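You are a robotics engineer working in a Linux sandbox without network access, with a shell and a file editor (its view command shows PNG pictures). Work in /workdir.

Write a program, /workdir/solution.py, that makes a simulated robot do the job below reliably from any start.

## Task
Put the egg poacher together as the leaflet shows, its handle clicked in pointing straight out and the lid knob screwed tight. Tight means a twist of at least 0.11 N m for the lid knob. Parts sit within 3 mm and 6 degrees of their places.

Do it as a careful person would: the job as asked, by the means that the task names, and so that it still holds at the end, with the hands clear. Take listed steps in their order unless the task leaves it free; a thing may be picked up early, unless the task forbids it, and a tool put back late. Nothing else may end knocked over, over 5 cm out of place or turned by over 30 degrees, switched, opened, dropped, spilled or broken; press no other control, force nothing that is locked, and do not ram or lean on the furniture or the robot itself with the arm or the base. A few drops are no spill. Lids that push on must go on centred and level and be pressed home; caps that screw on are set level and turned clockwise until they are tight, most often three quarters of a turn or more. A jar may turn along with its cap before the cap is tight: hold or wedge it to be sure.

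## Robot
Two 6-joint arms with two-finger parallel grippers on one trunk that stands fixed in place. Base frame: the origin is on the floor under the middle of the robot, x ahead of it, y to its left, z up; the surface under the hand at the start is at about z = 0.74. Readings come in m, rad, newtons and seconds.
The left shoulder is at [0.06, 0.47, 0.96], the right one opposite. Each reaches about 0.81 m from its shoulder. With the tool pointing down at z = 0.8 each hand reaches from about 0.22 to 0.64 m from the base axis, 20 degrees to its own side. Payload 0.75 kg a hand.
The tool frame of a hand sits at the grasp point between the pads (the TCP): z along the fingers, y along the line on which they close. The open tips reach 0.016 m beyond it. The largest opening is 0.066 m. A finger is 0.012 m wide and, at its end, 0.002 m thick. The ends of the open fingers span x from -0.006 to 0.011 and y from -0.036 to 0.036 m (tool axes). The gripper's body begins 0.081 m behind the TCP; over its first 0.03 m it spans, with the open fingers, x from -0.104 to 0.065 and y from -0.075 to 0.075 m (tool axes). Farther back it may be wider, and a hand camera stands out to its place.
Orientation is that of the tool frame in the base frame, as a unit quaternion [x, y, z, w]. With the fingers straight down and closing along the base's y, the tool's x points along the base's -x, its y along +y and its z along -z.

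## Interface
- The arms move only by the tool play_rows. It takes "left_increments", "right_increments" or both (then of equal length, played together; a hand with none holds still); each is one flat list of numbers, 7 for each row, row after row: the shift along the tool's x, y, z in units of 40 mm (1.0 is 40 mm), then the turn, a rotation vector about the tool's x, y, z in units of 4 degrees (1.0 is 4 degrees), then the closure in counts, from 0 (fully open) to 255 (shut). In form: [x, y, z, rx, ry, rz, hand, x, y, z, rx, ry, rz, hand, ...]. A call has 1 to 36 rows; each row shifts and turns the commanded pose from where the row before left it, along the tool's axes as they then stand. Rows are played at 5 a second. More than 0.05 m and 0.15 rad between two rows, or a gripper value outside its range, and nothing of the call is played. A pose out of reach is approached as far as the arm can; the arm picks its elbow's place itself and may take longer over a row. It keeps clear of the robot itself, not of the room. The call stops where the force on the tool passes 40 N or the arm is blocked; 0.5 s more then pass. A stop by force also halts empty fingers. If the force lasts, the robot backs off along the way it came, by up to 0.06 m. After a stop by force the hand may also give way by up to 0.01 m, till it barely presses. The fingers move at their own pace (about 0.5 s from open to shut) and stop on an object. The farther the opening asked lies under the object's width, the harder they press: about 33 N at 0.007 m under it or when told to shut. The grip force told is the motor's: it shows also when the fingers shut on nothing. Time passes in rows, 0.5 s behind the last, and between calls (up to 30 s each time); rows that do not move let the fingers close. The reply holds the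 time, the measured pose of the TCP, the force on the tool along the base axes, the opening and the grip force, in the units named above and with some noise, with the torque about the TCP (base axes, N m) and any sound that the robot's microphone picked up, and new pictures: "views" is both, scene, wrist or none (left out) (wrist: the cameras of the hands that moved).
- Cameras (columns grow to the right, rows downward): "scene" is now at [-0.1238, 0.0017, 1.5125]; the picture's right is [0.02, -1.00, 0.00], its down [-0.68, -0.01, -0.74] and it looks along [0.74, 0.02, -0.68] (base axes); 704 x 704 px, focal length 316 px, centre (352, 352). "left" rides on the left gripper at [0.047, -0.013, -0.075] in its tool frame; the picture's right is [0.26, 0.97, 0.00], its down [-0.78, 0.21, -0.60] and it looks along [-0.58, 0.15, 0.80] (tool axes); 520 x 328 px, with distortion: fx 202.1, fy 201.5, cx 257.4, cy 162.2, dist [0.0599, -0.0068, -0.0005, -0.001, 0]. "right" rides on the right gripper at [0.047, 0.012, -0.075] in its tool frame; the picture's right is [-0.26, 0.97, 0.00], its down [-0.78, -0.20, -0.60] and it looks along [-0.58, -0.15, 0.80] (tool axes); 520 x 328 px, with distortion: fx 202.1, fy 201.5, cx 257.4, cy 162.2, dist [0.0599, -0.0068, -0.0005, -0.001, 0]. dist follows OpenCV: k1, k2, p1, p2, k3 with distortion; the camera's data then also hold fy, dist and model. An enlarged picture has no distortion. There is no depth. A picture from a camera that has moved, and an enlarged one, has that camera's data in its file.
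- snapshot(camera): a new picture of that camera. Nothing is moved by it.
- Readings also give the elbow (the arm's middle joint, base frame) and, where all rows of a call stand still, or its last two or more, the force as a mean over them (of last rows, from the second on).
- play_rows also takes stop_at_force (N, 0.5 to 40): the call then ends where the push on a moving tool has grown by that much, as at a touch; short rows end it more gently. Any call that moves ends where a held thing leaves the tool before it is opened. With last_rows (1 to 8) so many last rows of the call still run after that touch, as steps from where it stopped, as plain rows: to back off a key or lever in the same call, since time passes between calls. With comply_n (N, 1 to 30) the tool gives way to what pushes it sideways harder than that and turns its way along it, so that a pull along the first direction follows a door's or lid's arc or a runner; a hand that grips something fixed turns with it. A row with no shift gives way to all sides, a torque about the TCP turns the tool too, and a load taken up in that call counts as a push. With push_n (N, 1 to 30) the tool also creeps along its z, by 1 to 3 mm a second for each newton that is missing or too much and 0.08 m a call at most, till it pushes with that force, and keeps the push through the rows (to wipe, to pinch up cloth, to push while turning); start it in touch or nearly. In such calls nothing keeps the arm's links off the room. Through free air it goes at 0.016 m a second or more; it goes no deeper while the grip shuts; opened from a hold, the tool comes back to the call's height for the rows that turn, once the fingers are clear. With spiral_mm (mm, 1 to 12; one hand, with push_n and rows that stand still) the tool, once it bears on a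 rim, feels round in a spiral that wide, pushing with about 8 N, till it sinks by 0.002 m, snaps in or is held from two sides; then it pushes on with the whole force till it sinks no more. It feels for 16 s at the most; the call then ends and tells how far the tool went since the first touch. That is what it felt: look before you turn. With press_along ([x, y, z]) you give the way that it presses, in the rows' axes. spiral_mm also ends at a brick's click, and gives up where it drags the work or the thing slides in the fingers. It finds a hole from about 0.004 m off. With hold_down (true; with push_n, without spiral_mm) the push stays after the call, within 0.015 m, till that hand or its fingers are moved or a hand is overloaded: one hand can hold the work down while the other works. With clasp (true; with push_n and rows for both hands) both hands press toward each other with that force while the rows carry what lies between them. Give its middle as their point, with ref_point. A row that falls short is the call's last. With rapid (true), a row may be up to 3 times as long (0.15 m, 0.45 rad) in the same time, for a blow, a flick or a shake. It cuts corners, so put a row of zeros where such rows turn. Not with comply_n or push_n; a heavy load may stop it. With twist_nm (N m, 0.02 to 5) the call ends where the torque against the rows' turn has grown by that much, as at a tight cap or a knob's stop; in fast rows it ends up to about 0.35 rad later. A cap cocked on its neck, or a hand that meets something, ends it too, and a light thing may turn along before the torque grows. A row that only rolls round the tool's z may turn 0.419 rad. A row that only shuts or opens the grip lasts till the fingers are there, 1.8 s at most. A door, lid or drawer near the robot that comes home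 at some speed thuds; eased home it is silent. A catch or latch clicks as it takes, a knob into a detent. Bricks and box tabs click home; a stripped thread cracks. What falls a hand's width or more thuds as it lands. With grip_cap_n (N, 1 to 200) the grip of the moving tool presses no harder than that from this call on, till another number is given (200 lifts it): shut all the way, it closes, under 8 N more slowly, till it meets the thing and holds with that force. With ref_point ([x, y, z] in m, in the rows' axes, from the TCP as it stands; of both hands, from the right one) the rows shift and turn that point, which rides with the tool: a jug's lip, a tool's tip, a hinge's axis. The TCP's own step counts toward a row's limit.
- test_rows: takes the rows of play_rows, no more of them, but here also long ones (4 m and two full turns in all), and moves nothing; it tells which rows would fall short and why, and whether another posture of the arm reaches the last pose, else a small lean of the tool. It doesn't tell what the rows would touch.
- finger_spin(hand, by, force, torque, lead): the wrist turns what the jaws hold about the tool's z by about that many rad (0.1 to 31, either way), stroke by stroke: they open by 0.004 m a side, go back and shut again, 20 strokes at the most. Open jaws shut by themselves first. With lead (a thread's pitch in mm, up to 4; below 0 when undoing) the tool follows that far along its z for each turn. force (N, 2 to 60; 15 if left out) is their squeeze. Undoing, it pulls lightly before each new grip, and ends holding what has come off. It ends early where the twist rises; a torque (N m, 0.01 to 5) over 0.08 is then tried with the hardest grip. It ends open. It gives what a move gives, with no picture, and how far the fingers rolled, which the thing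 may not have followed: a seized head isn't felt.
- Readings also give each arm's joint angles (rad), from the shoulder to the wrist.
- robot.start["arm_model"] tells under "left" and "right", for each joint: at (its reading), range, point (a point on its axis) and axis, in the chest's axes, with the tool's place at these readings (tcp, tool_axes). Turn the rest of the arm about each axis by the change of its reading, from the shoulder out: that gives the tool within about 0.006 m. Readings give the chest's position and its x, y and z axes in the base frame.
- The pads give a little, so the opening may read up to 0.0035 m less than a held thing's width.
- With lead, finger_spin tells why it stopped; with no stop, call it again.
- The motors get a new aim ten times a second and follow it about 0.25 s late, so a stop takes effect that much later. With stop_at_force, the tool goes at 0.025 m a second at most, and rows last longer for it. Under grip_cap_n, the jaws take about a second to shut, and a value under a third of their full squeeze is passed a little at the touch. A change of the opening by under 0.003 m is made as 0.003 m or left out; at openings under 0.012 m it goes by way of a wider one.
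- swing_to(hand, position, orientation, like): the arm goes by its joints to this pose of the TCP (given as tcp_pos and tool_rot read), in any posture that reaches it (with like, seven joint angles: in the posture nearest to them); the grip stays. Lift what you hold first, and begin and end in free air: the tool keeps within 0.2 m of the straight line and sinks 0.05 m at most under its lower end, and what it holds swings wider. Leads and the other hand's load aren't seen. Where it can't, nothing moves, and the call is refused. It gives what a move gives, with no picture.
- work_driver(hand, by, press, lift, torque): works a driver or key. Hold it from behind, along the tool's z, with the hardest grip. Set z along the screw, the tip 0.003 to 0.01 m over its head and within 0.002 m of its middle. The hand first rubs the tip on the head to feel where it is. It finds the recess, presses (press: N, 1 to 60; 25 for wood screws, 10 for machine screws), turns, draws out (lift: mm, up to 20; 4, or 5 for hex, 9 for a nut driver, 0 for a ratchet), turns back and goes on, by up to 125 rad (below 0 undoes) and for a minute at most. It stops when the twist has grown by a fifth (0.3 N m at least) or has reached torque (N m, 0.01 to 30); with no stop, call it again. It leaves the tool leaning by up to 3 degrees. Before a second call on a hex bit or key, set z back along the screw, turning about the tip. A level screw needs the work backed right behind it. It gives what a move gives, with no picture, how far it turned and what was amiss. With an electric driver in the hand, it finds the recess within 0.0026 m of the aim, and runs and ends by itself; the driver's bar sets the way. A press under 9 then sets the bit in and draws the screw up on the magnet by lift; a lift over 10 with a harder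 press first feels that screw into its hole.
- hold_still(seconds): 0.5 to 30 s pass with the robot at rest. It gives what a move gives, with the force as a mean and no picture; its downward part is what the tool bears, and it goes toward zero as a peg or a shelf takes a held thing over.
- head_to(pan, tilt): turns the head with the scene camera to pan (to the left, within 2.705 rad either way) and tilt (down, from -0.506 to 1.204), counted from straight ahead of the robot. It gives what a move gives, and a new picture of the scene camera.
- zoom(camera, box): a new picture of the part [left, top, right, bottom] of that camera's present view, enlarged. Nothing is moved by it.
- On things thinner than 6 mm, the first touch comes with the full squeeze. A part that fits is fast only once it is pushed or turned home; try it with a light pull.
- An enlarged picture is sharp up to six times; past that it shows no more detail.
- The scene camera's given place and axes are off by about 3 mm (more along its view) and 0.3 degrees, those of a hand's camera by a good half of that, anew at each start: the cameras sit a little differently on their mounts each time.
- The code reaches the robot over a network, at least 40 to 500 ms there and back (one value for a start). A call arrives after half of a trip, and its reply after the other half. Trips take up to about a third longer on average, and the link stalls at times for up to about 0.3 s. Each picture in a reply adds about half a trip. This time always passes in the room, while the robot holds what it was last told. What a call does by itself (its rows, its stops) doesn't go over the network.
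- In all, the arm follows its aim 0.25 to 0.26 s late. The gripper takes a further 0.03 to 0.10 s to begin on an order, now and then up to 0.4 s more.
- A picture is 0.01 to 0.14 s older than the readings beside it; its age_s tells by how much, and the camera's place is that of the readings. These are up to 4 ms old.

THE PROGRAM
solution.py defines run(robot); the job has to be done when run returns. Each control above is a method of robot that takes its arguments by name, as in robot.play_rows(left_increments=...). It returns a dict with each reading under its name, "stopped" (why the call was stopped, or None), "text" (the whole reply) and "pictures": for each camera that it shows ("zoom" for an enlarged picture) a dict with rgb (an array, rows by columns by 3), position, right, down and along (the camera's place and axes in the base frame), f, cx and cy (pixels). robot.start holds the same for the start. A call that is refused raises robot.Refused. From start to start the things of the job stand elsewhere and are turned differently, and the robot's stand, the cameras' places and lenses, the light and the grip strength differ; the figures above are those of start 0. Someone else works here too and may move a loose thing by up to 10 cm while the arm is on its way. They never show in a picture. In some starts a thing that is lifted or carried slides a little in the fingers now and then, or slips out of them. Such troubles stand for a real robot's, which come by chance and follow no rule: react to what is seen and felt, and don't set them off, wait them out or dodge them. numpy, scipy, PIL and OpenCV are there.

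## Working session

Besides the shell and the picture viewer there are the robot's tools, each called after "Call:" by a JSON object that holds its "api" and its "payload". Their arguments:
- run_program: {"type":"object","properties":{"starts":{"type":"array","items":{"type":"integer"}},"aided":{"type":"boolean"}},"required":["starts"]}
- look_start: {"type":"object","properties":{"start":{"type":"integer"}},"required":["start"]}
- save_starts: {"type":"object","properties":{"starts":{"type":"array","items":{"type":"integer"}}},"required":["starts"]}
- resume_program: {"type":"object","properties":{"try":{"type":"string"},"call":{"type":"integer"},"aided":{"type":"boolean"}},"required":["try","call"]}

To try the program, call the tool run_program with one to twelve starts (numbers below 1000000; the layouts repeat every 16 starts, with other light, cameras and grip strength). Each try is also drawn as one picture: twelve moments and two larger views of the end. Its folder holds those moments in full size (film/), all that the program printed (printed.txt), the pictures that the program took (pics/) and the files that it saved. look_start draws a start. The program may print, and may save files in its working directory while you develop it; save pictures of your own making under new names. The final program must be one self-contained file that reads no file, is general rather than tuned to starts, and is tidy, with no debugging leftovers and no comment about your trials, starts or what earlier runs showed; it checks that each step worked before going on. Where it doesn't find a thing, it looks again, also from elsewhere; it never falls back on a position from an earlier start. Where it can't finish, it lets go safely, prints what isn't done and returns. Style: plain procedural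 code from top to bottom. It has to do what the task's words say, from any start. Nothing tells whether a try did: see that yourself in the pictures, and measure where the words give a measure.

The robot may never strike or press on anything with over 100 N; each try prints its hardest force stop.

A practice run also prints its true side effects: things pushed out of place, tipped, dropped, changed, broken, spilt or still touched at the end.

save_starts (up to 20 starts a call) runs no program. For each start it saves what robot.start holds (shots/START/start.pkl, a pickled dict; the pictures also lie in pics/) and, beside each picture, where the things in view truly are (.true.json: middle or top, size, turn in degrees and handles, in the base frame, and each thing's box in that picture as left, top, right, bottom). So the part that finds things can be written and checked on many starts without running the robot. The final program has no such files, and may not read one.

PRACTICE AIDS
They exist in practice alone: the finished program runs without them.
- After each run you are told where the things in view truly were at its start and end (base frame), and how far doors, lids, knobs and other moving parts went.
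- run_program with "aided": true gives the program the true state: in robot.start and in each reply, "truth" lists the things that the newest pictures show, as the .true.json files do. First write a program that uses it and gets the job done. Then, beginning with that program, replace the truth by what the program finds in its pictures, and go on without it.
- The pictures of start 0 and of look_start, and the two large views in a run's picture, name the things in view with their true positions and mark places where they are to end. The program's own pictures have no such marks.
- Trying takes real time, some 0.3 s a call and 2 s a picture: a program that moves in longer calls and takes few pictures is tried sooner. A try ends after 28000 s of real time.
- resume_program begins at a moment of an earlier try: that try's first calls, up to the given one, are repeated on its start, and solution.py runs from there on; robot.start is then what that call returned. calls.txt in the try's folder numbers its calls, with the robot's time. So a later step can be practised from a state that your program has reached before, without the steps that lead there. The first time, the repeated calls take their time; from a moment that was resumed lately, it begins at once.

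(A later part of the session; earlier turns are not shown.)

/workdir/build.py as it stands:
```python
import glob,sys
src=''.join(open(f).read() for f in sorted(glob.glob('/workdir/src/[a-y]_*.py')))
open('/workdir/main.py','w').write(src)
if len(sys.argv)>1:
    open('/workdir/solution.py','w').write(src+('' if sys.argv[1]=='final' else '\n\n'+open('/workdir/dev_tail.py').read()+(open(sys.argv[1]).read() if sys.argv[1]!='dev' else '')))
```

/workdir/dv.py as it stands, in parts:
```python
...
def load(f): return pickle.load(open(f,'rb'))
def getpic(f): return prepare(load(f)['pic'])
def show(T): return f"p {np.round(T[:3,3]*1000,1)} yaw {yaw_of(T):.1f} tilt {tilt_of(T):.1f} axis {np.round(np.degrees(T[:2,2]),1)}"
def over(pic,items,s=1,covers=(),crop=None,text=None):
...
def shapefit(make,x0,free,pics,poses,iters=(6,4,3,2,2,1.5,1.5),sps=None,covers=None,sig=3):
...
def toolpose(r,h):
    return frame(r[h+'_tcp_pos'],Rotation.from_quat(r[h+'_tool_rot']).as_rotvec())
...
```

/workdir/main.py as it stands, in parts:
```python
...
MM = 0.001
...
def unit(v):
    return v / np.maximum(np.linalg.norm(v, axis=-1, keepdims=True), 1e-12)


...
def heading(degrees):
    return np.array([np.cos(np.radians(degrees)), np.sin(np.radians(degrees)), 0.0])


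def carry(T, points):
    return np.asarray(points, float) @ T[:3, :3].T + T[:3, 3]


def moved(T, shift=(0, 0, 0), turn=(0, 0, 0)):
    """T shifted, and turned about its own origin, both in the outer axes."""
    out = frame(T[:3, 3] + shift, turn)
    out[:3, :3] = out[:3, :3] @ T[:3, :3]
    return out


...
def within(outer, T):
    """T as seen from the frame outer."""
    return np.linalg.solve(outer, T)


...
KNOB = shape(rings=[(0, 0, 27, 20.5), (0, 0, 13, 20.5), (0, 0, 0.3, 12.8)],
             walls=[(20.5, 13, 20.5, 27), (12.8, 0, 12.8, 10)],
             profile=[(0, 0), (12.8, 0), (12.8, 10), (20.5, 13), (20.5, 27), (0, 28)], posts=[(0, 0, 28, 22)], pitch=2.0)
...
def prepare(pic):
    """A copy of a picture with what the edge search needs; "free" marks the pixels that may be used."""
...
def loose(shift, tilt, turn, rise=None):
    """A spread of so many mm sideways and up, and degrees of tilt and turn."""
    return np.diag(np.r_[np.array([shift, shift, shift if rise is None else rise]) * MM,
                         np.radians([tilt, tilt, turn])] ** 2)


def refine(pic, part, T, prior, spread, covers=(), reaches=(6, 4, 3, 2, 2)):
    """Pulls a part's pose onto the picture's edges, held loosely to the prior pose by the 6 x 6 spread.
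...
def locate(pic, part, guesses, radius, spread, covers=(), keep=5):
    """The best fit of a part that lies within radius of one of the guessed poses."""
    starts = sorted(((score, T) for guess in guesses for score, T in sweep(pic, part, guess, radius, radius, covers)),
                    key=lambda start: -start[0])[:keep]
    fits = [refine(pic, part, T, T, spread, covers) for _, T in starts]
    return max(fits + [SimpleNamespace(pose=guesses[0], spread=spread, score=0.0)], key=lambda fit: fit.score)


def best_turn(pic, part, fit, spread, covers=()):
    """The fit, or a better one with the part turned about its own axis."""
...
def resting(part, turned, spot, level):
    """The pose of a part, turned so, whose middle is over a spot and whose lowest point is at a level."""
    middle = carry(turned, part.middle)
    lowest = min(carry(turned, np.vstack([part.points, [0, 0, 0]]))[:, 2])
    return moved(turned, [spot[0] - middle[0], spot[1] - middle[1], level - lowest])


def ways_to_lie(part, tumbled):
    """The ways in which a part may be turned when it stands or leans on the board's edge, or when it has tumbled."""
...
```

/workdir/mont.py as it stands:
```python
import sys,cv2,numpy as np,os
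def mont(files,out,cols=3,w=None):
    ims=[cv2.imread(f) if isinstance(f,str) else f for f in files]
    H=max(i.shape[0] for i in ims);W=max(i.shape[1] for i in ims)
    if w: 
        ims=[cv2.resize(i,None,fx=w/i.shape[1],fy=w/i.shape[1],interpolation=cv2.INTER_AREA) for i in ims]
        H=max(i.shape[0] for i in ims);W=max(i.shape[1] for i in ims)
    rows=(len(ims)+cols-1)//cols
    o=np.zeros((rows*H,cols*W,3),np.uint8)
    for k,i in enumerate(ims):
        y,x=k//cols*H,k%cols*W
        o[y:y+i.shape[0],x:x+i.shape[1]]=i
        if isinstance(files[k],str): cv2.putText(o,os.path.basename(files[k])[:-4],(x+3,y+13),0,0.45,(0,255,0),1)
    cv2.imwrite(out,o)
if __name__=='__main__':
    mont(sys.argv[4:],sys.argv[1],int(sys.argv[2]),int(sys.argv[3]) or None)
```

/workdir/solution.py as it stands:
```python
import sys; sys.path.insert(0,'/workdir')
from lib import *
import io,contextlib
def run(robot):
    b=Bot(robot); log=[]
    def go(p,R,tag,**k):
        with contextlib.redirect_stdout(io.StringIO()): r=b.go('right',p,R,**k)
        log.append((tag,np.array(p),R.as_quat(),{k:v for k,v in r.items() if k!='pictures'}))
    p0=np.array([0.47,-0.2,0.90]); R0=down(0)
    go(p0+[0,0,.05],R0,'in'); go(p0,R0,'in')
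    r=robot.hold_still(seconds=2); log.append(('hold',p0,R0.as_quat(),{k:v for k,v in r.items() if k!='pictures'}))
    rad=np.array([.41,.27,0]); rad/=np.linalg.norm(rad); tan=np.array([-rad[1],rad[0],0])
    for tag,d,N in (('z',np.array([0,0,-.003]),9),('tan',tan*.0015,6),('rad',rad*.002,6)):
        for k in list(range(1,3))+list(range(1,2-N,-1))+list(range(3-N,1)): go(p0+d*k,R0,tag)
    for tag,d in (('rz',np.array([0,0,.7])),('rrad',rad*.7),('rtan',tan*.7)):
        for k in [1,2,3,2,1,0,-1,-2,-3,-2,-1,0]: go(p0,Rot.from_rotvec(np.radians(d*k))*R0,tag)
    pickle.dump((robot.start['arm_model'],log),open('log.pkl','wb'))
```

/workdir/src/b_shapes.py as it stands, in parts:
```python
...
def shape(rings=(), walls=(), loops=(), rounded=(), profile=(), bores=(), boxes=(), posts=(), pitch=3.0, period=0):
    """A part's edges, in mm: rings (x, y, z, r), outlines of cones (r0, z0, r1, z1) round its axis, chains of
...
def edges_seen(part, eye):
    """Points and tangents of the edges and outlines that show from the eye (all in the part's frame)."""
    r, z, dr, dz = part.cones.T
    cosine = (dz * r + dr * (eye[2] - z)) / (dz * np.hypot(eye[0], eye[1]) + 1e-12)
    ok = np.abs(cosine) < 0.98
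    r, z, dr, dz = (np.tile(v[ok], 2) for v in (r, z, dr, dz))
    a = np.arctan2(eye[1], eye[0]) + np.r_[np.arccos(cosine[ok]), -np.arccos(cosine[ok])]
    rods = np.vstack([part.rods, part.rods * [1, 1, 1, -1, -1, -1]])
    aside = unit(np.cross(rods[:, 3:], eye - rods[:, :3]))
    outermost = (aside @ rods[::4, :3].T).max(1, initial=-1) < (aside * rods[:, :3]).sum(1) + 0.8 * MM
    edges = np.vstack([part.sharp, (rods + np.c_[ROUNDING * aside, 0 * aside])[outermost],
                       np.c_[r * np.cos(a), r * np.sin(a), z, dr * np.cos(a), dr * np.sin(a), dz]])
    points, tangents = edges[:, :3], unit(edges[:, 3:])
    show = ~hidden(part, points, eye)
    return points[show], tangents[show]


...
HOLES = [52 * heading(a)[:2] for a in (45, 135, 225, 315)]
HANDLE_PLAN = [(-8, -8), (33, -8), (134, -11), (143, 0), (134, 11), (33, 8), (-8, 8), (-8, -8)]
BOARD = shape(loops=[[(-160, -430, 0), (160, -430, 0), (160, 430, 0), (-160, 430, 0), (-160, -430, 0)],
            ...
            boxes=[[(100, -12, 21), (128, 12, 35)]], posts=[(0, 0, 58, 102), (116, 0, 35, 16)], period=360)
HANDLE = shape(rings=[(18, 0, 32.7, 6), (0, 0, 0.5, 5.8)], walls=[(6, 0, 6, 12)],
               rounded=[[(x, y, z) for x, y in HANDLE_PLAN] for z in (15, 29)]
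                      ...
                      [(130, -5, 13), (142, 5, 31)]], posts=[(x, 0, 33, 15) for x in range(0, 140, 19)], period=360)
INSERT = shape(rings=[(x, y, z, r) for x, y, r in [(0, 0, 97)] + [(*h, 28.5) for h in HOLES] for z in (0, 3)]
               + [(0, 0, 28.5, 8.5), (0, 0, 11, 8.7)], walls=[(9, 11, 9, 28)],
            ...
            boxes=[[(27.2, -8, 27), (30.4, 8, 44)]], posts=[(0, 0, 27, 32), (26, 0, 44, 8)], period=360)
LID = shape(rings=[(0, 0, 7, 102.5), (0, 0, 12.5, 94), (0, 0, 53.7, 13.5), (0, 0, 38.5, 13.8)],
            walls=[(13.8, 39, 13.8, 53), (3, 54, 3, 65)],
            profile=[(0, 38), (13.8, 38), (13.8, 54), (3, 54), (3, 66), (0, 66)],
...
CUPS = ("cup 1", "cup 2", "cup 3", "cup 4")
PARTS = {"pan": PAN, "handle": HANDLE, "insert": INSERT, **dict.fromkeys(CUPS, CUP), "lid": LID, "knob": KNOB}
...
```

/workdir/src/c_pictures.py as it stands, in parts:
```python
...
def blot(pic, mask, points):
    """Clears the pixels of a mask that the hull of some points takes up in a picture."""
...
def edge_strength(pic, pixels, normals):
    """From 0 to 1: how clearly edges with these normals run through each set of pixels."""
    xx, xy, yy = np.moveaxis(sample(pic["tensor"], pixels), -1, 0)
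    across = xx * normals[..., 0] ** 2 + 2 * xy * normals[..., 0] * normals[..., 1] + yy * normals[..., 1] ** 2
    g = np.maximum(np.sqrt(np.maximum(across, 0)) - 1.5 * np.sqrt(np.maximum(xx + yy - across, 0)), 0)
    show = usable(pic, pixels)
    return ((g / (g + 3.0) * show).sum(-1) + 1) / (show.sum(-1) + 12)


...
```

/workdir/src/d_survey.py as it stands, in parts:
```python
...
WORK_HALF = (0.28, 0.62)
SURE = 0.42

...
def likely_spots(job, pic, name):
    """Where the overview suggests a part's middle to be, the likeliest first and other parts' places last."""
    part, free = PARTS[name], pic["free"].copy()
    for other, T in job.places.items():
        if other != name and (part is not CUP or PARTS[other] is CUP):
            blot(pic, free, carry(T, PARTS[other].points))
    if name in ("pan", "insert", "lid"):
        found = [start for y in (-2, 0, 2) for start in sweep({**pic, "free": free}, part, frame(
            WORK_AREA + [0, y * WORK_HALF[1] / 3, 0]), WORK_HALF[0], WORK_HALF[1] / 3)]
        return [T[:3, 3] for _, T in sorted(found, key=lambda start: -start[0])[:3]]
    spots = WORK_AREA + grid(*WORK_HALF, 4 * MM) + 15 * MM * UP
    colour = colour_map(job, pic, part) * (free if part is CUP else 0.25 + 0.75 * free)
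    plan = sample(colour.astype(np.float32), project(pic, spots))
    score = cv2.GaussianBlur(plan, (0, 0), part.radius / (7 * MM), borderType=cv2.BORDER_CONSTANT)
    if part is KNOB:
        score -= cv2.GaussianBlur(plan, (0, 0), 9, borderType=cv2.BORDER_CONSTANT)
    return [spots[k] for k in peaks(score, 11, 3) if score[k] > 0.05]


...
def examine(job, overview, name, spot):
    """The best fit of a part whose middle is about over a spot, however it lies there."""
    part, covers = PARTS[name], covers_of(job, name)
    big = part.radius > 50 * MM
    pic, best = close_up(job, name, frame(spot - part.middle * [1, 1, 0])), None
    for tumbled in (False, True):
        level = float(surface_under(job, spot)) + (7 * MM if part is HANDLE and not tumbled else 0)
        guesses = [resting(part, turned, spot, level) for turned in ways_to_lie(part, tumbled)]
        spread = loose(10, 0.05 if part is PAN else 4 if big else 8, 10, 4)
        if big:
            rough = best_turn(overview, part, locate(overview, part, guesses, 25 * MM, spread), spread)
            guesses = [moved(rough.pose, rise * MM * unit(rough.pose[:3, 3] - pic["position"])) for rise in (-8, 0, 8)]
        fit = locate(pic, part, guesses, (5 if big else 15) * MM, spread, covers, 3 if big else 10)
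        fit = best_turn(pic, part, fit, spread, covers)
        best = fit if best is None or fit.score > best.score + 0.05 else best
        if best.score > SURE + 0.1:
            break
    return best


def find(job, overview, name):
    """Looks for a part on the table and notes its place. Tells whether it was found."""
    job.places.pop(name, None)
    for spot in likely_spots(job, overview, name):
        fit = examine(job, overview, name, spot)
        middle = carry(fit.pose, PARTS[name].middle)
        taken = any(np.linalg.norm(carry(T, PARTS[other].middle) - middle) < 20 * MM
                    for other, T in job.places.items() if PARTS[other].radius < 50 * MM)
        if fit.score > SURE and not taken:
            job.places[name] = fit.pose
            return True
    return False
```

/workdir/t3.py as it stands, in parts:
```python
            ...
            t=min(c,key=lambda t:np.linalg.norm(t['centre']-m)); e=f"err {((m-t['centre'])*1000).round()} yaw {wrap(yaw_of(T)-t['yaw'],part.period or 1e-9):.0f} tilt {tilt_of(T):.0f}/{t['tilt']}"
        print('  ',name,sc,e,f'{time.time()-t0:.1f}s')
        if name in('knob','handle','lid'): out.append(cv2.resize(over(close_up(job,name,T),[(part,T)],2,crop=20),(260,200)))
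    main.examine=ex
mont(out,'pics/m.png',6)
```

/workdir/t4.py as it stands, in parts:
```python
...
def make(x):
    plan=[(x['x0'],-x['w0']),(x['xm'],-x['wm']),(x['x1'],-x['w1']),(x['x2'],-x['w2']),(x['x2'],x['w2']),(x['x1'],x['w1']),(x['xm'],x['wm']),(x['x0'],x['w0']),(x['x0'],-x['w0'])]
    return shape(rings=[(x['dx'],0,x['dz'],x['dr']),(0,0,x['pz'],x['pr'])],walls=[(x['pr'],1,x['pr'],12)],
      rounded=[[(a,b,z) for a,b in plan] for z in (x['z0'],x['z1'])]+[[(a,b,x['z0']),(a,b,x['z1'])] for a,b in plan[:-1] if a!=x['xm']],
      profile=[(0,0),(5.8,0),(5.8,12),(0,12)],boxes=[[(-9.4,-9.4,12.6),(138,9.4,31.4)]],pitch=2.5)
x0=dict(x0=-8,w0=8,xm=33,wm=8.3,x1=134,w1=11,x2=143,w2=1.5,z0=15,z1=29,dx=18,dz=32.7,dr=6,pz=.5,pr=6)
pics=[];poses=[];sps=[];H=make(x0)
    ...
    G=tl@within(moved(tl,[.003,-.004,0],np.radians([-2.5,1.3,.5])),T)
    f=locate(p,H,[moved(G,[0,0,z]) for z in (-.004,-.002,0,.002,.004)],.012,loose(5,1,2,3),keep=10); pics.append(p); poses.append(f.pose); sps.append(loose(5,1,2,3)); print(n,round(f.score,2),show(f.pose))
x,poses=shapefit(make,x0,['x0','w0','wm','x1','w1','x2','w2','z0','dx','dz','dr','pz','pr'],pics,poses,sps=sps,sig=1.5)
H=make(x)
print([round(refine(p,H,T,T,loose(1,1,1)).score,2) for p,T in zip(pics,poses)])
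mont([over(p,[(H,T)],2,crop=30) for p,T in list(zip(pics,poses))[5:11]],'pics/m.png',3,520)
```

View /workdir/pics/m.png

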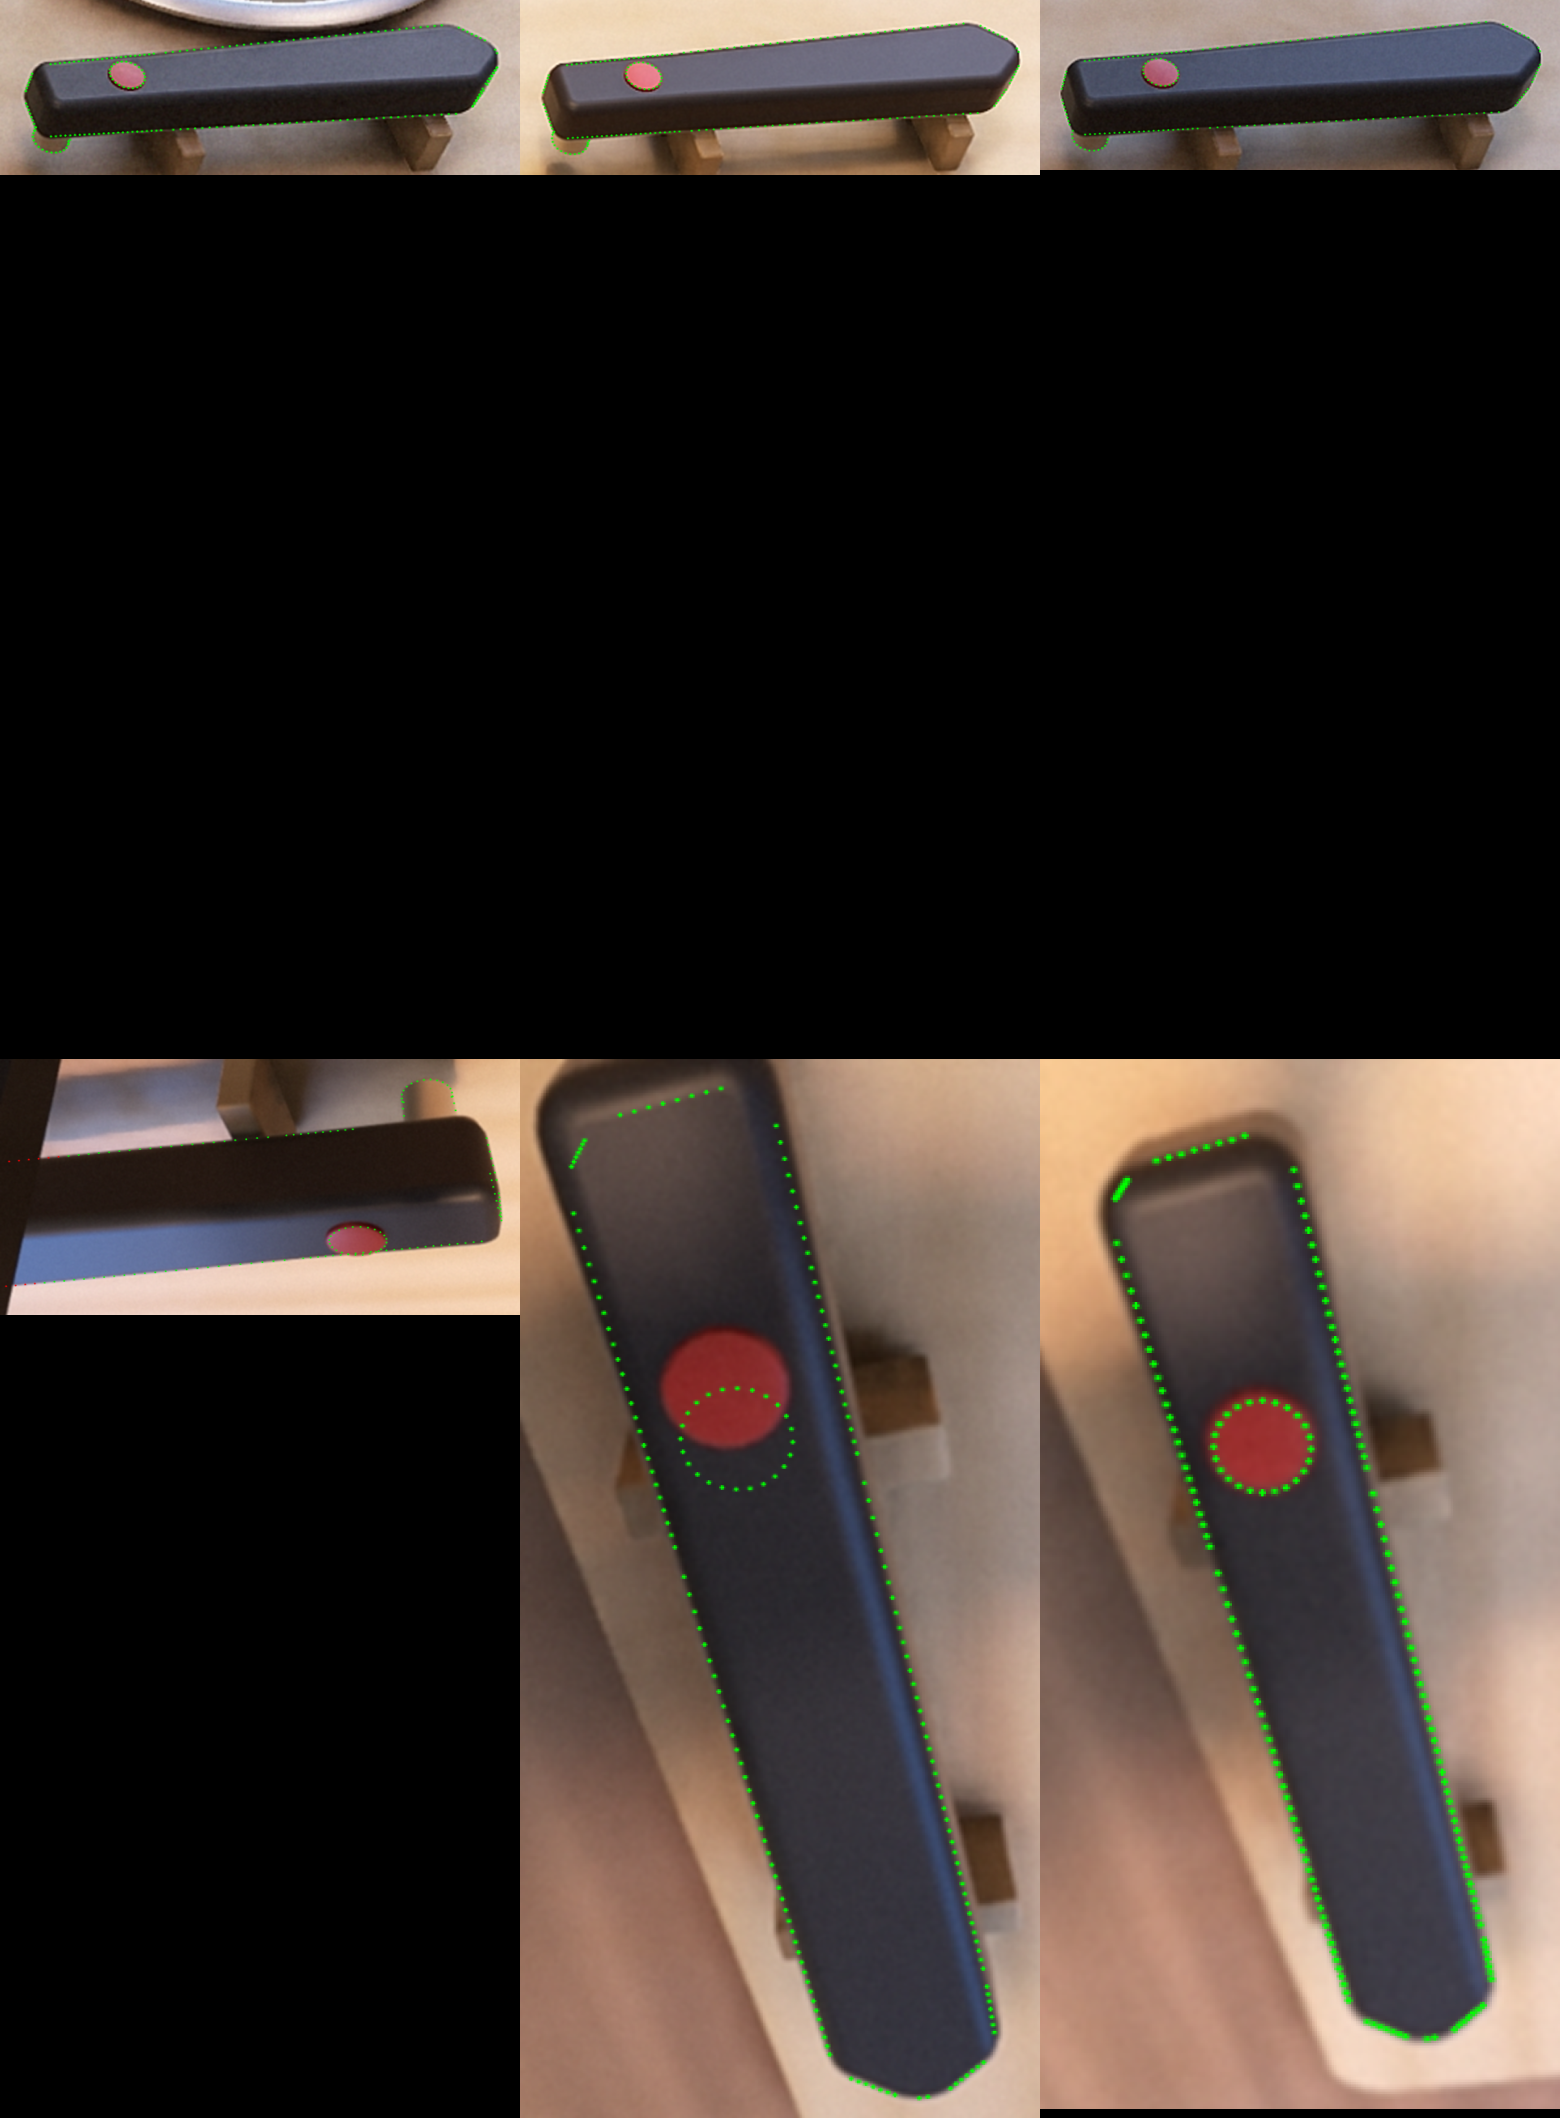

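```bash
cd /workdir; python3 - <<'E'
s=open('t4.py').read()
s=s.replace("x0=dict(x0=-8,w0=8,xm=33,wm=8.3,x1=134,w1=11,x2=143,w2=1.5,z0=15,z1=29,dx=18,dz=32.7,dr=6,pz=.5,pr=6)","x0=dict(x0=-7.8,w0=7.5,xm=33,wm=8.2,x1=135,w1=10.8,x2=143.4,w2=2,z0=15.3,z1=27.5,dx=18,dz=32,dr=5.9,pz=.2,pr=5.9)")
s=s.replace("(138,9.4,31.4)","(138,9.4,30)")
s=s.replace("[moved(G,[0,0,z]) for z in (-.004,-.002,0,.002,.004)],.012,loose(5,1,2,3),keep=10)","[moved(G,[0,0,z],[0,np.radians(t),0]) for z in (-.004,-.002,0,.002,.004,.006) for t in (0,)],.012,loose(5,1,2,3),keep=12)")
s=s.replace("'z0','dx','dz','dr','pz','pr'","'z0','z1','dx','dr','pz','pr'")
s=s.replace("mont([over(p,[(H,T)],2,crop=30) for p,T in list(zip(pics,poses))[5:11]],'pics/m.png',3,520)","mont([over(p,[(H,T)],1.5) for p,T in list(zip(pics,poses))[8:10]],'pics/m.png',2)")
open('t4.py','w').write(s)
E
python3 t4.py | tail -6
```

```text
handle_a 0.79 p [ 425.5 -318.5  766.5] yaw -90.5 tilt 2.5 axis [-1.  -2.3]
handle_b 0.73 p [ 424.8 -322.2  757.9] yaw -91.0 tilt 1.9 axis [-0.9 -1.6]
handle_b_w 0.76 p [ 424.5 -317.3  759.1] yaw -90.6 tilt 1.3 axis [-1.  -0.9]
handle_a_w 0.89 p [ 426.6 -318.6  765.8] yaw -89.7 tilt 2.7 axis [-0.9 -2.6]
{'x0': '-7.61±0.11', 'w0': '7.26±0.12', 'wm': '7.79±0.08', 'x1': '135.06±0.30', 'w1': '10.61±0.08', 'x2': '143.61±0.31', 'w2': '2.24±0.20', 'z0': '15.33±0.12', 'z1': '27.52±0.11', 'dx': '18.07±0.12', 'dr': '5.72±0.05', 'pz': '0.15±0.21', 'pr': '5.96±0.08'}
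[np.float64(0.93), np.float64(0.93), np.float64(0.91), np.float64(0.93), np.float64(0.93), np.float64(0.88), np.float64(0.93), np.float64(0.93), np.float64(0.8), np.float64(0.73), np.float64(0.82), np.float64(0.9)]
```

View /workdir/pics/m.png

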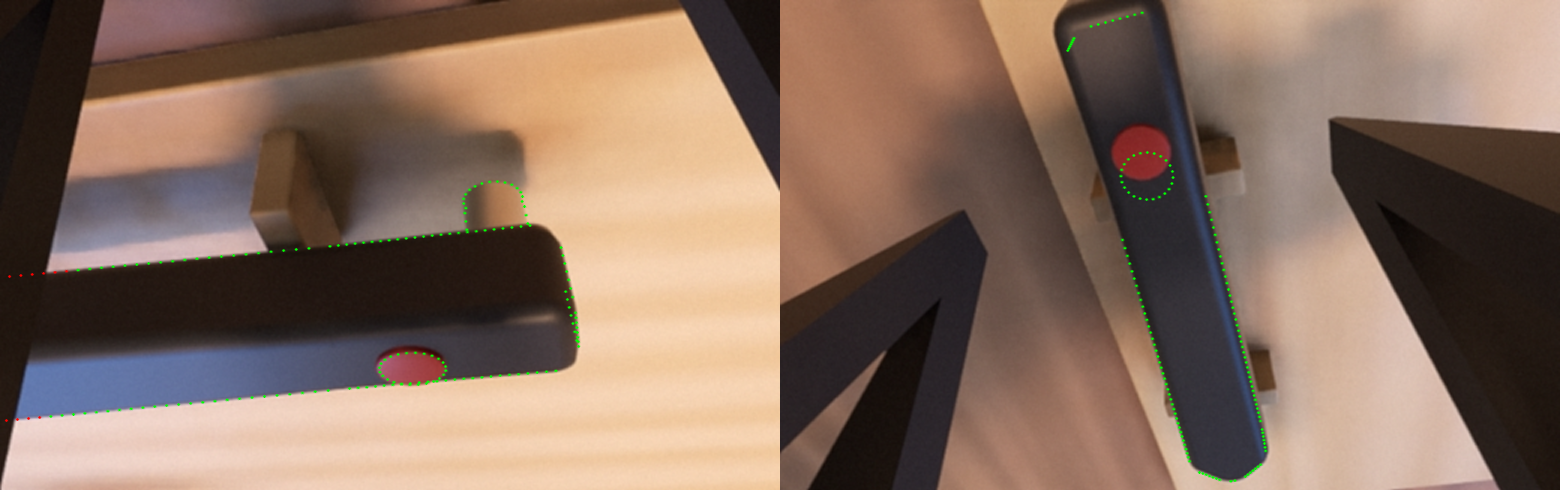

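```bash
cd /workdir; python3 - <<'E'
s=open('t4.py').read()
s=s.replace("rings=[(x['dx'],0,x['dz'],x['dr']),(0,0,x['pz'],x['pr'])]","rings=[(x['dx'],0,x['dz'],x['dr'])]*4+[(0,0,x['pz'],x['pr'])]")
open('t4.py','w').write(s)
s=open('src/b_shapes.py').read()
s=s.replace("+ 0.8 * MM\n    edges","+ 1.2 * MM\n    edges")
open('src/b_shapes.py','w').write(s)
E
python3 build.py; python3 t4.py | tail -6
```

```text
handle_a 0.79 p [ 425.8 -318.6  766.4] yaw -90.3 tilt 2.8 axis [-1.5 -2.4]
handle_b 0.6 p [ 425.3 -316.6  759.5] yaw -91.2 tilt 2.2 axis [-0.2 -2.2]
handle_b_w 0.79 p [ 425.3 -316.   761.2] yaw -90.9 tilt 1.6 axis [-0.7 -1.4]
handle_a_w 0.88 p [ 426.1 -318.7  766. ] yaw -89.6 tilt 2.8 axis [-0.9 -2.7]
{'x0': '-7.72±0.11', 'w0': '7.63±0.09', 'wm': '7.80±0.06', 'x1': '135.13±0.29', 'w1': '10.68±0.07', 'x2': '143.73±0.31', 'w2': '2.20±0.20', 'z0': '15.46±0.09', 'z1': '27.46±0.08', 'dx': '18.12±0.11', 'dr': '5.74±0.03', 'pz': '0.16±0.20', 'pr': '5.97±0.08'}
[np.float64(0.94), np.float64(0.93), np.float64(0.92), np.float64(0.94), np.float64(0.93), np.float64(0.89), np.float64(0.92), np.float64(0.92), np.float64(0.8), np.float64(0.73), np.float64(0.77), np.float64(0.9)]
```

```bash
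cd /workdir; python3 - <<'E'
s=open('src/b_shapes.py').read()
s=s.replace("HANDLE_PLAN = [(-8, -8), (33, -8), (134, -11), (143, 0), (134, 11), (33, 8), (-8, 8), (-8, -8)]",
"HANDLE_PLAN = [(-7.7, -7.7), (33, -7.8), (135, -10.7), (143.6, -2.2), (143.6, 2.2), (135, 10.7), (33, 7.8), (-7.7, 7.7),\n               (-7.7, -7.7)]")
a=s.index("HANDLE = shape("); b=s.index("INSERT = shape(")
s=s[:a]+'''HANDLE = shape(rings=[(18, 0, 32, 5.8)] * 3 + [(0, 0, 0.2, 6)], walls=[(6, 1, 6, 12)],
               rounded=[[(x, y, z) for x, y in HANDLE_PLAN] for z in (15.4, 27.5)]
               + [[(x, y, 15.4), (x, y, 27.5)] for x, y in HANDLE_PLAN[:-1] if x != 33],
               profile=[(0, 0), (6, 0), (6, 12), (0, 12)], boxes=[[(-9.8, -9.8, 12.6), (138, 9.8, 30.2)]],
               posts=[(x, 0, 32, 15) for x in range(0, 140, 19)], pitch=2.5, period=360)
'''+s[b:]
s=s.replace("LID = shape(rings=[(0, 0, 7, 102.5), (0, 0, 12.5, 94), (0, 0, 53.7, 13.5), (0, 0, 38.5, 13.8)],\n            walls=[(13.8, 39, 13.8, 53), (3, 54, 3, 65)],","LID = shape(rings=[(0, 0, 7, 102.5), (0, 0, 12.5, 94)] + [(0, 0, 53.7, 13.5), (0, 0, 38.5, 13.8)] * 2,\n            walls=[(13.8, 39, 13.8, 53), (3, 54, 3, 65)] * 2,")
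open('src/b_shapes.py','w').write(s)
s=open('src/c_pictures.py').read()
s=s.replace("return ((g / (g + 3.0) * show).sum(-1) + 1) / (show.sum(-1) + 12)","return (g / (g + 3.0) * show).sum(-1) / (0.5 * show.sum(-1) + 0.5 * show.shape[-1])")
open('src/c_pictures.py','w').write(s)
s=open('src/d_survey.py').read()
s=s.replace("SURE = 0.42","FAIR, SURE = 0.5, 0.68")
s=s.replace("if best.score > SURE + 0.1:","if best.score > SURE:")
s=s.replace("blot(pic, free, carry(T, PARTS[other].points))","blot(pic, free, carry(T, np.vstack([PARTS[other].points, PARTS[other].points * [1, 1, 0]])))")
a=s.index("def find(job")
s=s[:a]+'''def find(job, overview, name):
    """Looks for a part on the table and notes its place. Tells whether it was found."""
    job.places.pop(name, None)
    taken = [carry(T, PARTS[other].middle) for other, T in job.places.items()]
    score, place = FAIR, None
    for spot in likely_spots(job, overview, name):
        fit = examine(job, overview, name, spot)
        middle = carry(fit.pose, PARTS[name].middle)
        twin = name in CUPS and any(np.linalg.norm(middle - point) < 20 * MM for point in taken)
        if fit.score > score and not twin:
            score, place = fit.score, fit.pose
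        if score > SURE:
            break
    if place is not None:
        job.places[name] = place
    return place is not None
'''
open('src/d_survey.py','w').write(s)
s=open('t3.py').read()
s=s.replace("if name in('knob','handle','lid')","if name in('lid',)").replace("(260,200)","(390,300)").replace("mont(out,'pics/m.png',6)","mont(out,'pics/m.png',4)")
s=s.replace("        print('  ',name,sc,e,","        if name not in CUPS or sc[0]<.8: print('  ',name,sc,e,")
open('t3.py','w').write(s)
E
python3 build.py; python3 t3.py 0 2 4 5 6 9 10 11 | grep -v 'board\|pan'
```

```text
   insert [0.86] err [-7.  9.  3.] yaw 0 tilt 6/7 1.3s
   lid [0.7] err [-7.  9. -4.] yaw 0 tilt 6/6 0.4s
   handle [0.34, 0.92] err [-1.  5. -6.] yaw -0 tilt 0/0 1.0s
   knob [0.67, 0.55, 0.52] err [-6. 10.  1.] yaw 0 tilt 61/59 2.1s
   insert [0.88] err [-4.  3.  2.] yaw 1 tilt 0/0 1.3s
   lid [0.8] err [-2.  4. -0.] yaw -0 tilt 1/0 0.4s
   handle [0.93] err [ 4. -1. -5.] yaw -0 tilt 0/0 0.3s
   knob [0.72] err [-1.  2. -2.] yaw 0 tilt 3/0 0.4s
   insert [0.9] err [-1.  3.  5.] yaw 0 tilt 0/0 1.3s
   lid [0.7] err [4. 3. 1.] yaw 0 tilt 6/6 0.4s
   handle [0.91] err [ 6. -1. -1.] yaw 0 tilt 0/0 0.3s
   knob [0.66, 0.55, 0.52] err [ 4.  0. -1.] yaw -0 tilt 2/0 2.4s
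   insert [0.91] err [ 3. -3.  1.] yaw 0 tilt 1/0 1.3s
   lid [0.67, 0.68, 0.29] err [10. -3.  4.] yaw 0 tilt 7/7 1.5s
   handle [0.93] err [14. -8.  1.] yaw 0 tilt 1/0 0.3s
   knob [0.7] err [11. -7. -1.] yaw -0 tilt 2/0 0.4s
   insert [0.91] err [-2.  0.  7.] yaw -0 tilt 0/0 1.3s
   lid [0.72] err [1. 0. 5.] yaw -0 tilt 6/6 0.4s
   handle [0.92] err [ 3. -2.  5.] yaw 0 tilt 0/0 0.3s
   cup 2 [0.7] err [10.  8. -9.] yaw -2 tilt 2/0 0.7s
   cup 4 [0.79] err [ 2. -1.  5.] yaw 1 tilt 1/0 0.8s
   knob [0.65, 0.67, 0.52] err [405. 335.   3.] yaw 0 tilt 30/0 2.2s
   insert [0.89] err [-4.  3.  6.] yaw 0 tilt 0/0 1.3s
   lid [0.77] err [-1.  3.  1.] yaw 0 tilt 0/0 0.4s
   handle [0.87] err [ 2. -0.  0.] yaw 0 tilt 0/0 0.3s
   knob [0.69] err [-0.  0.  4.] yaw -0 tilt 28/0 0.8s
   insert [0.89] err [-6. -2. -1.] yaw -0 tilt 0/0 1.4s
   lid [0.72] err [-4. -2. -4.] yaw 0 tilt 7/6 0.4s
   handle [0.92] err [ 1. -5. -4.] yaw -0 tilt 1/0 0.3s
   knob [0.69] err [-4. -2. -2.] yaw -0 tilt 4/0 0.4s
   insert [0.89] err [ 1. -1.  2.] yaw 0 tilt 0/0 1.3s
   lid [0.71] err [-4.  1.  0.] yaw -0 tilt 7/7 0.4s
   handle [0.9] err [ 2. -1. -2.] yaw 0 tilt 0/0 0.3s
   knob [0.65, 0.65, 0.61] err [463. 167.   6.] yaw -0 tilt 51/0 2.1s
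```

View /workdir/pics/m.png

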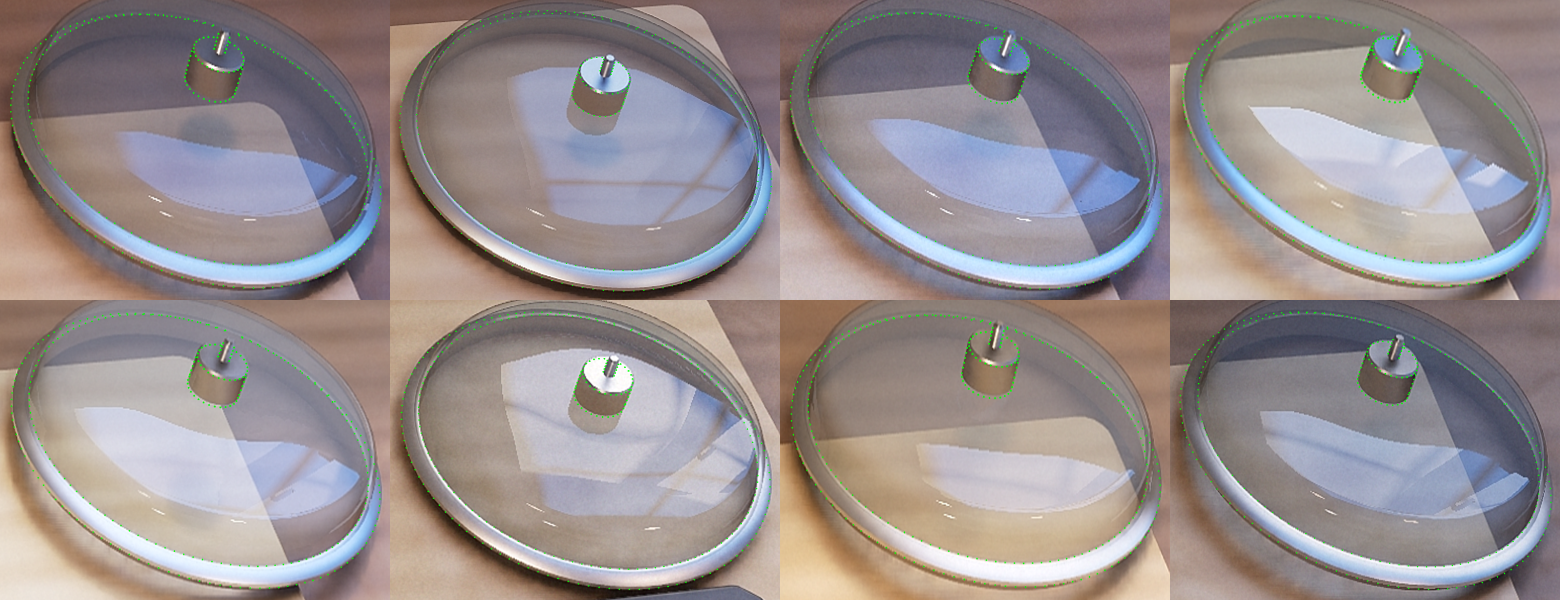

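```bash
cd /workdir; cat > t1.py <<'E'
from dv import *
import glob
ims=[np.ascontiguousarray(load(f'runs/006_start0/{f}.pkl')['pic']['rgb'][:,:,::-1]) for f in ('knob_a','knob_b','lid_a','lid_b','lid_c','lug_a')]
ims[0]=(255*(ims[0]/255)**.6).astype(np.uint8); ims[1]=(255*(ims[1]/255)**.6).astype(np.uint8)
mont(ims,'pics/m.png',3,520)
E
python3 t1.py
```

```text
(no output)
```

View /workdir/pics/m.png

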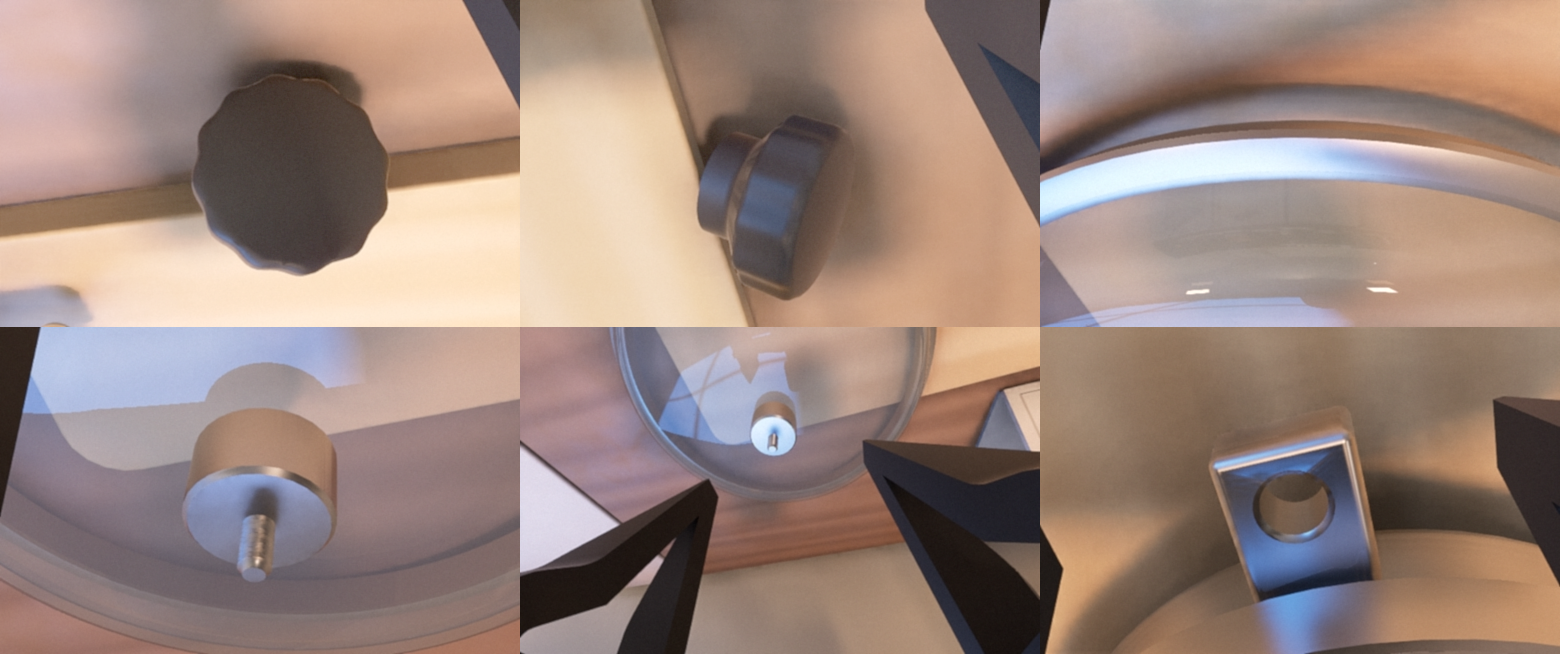

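```bash
cd /workdir; cat > t5.py <<'E'
from dv import *
def make(x):
    return shape(rings=[(0,0,.3,x['rn'])],loops=[[(*(x['R']*heading(a)[:2]),z) for a in range(0,361,30)] for z in (x['z0'],x['z1'])],
      walls=[(x['Rw'],13,x['Rw'],27),(x['rn'],0,x['rn'],7)],profile=[(0,0),(12.8,0),(12.8,8),(20.2,13),(20.2,27.3),(0,27.6)],pitch=3,period=30)
x0=dict(R=20.9,Rw=20.6,z0=13,z1=27.3,rn=12.8); K=make(x0); pics=[];poses=[];sps=[]
for s in (0,2,4,5,6,9,10,11):
    tr=load(f'runs/007_start{s}/scene.pkl')['truth']; i=[k for k,t in enumerate(tr) if t['name']=='lid knob'][0]
    p=getpic(f'runs/007_start{s}/knob{i}.pkl'); c=np.array(tr[i]['centre'])
    G=[resting(K,R,c,c[2]-.014 if s else .74) for R in ways_to_lie(KNOB,False)]; G=G[:1] if s else G[1:]
    sp=loose(5,.5 if s else 6,10,3); f=best_turn(p,K,locate(p,K,G,.02,sp),sp); pics.append(p); poses.append(f.pose); sps.append(sp); print(s,round(f.score,2),show(f.pose),tr[i]['yaw']%30)
T=moved(poses[0],[.006,-.010,0])
for n in ('knob_a','knob_b'):
    d=load(f'runs/006_start0/{n}.pkl'); p=prepare(d['pic']); tl=toolpose(d['r'],'right')
    G=tl@within(moved(tl,[.003,-.004,0],np.radians([-2.5,1.3,.5])),T); sp=loose(5,3,10,3); sg=unit(G[:3,3]-p['position'])
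    f=best_turn(p,K,locate(p,K,[moved(G,sg*z) for z in (-.009,-.006,-.003,0,.003,.006,.009)],.012,sp,keep=10),sp); pics.append(p); poses.append(f.pose); sps.append(sp); print(n,round(f.score,2),show(f.pose))
x,poses=shapefit(make,x0,['Rw','z0','z1','rn'],pics,poses,sps=sps,sig=1.5); K=make(x)
print([round(float(refine(p,K,T,T,loose(1,1,1)).score),2) for p,T in zip(pics,poses)])
ims=[cv2.resize(over(p,[(K,T)],3 if i<8 else 1.5,crop=30),(260,260)) for i,(p,T) in enumerate(zip(pics,poses)) if i in(0,1,3,5,8,9)]
mont(ims,'pics/m.png',6)
E
python3 t5.py
```

```text
0 0.74 p [ 379.5 -237.8  751.3] yaw -2.5 tilt 62.0 axis [-50.3   5.8] 5.0
2 0.6 p [ 504.2 -244.4  751.3] yaw 21.1 tilt 0.3 axis [ 0.3 -0.1] 27.0
4 0.6 p [ 341.2 -392.1  738.9] yaw -1.3 tilt 0.2 axis [ 0.2 -0. ] 29.0
5 0.68 p [ 430.7 -425.6  739.1] yaw 18.5 tilt 0.3 axis [ 0.2 -0.2] 18.0
6 0.59 p [ 369.4 -272.4  739.4] yaw 12.1 tilt 0.1 axis [0.1 0. ] 13.0
9 0.6 p [ 342.5 -306.7  739.9] yaw 10.3 tilt 0.1 axis [ 0.1 -0.1] 14.0
10 0.53 p [ 413.7 -138.9  751.8] yaw 9.3 tilt 0.1 axis [-0.1 -0. ] 8.0
11 0.58 p [ 342.  -254.   739.1] yaw 38.5 tilt 0.0 axis [-0.  0.] 8.0
knob_a 0.56 p [ 383.3 -242.6  756.7] yaw -6.4 tilt 60.0 axis [-49.    7.6]
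knob_b 0.43 p [ 390.1 -238.2  750.8] yaw -1.2 tilt 61.9 axis [-50.3   5.2]
{'Rw': '21.13±0.08', 'z0': '13.26±0.22', 'z1': '26.81±0.21', 'rn': '13.05±0.14'}
[0.71, 0.69, 0.68, 0.72, 0.65, 0.63, 0.67, 0.67, 0.56, 0.43]
```

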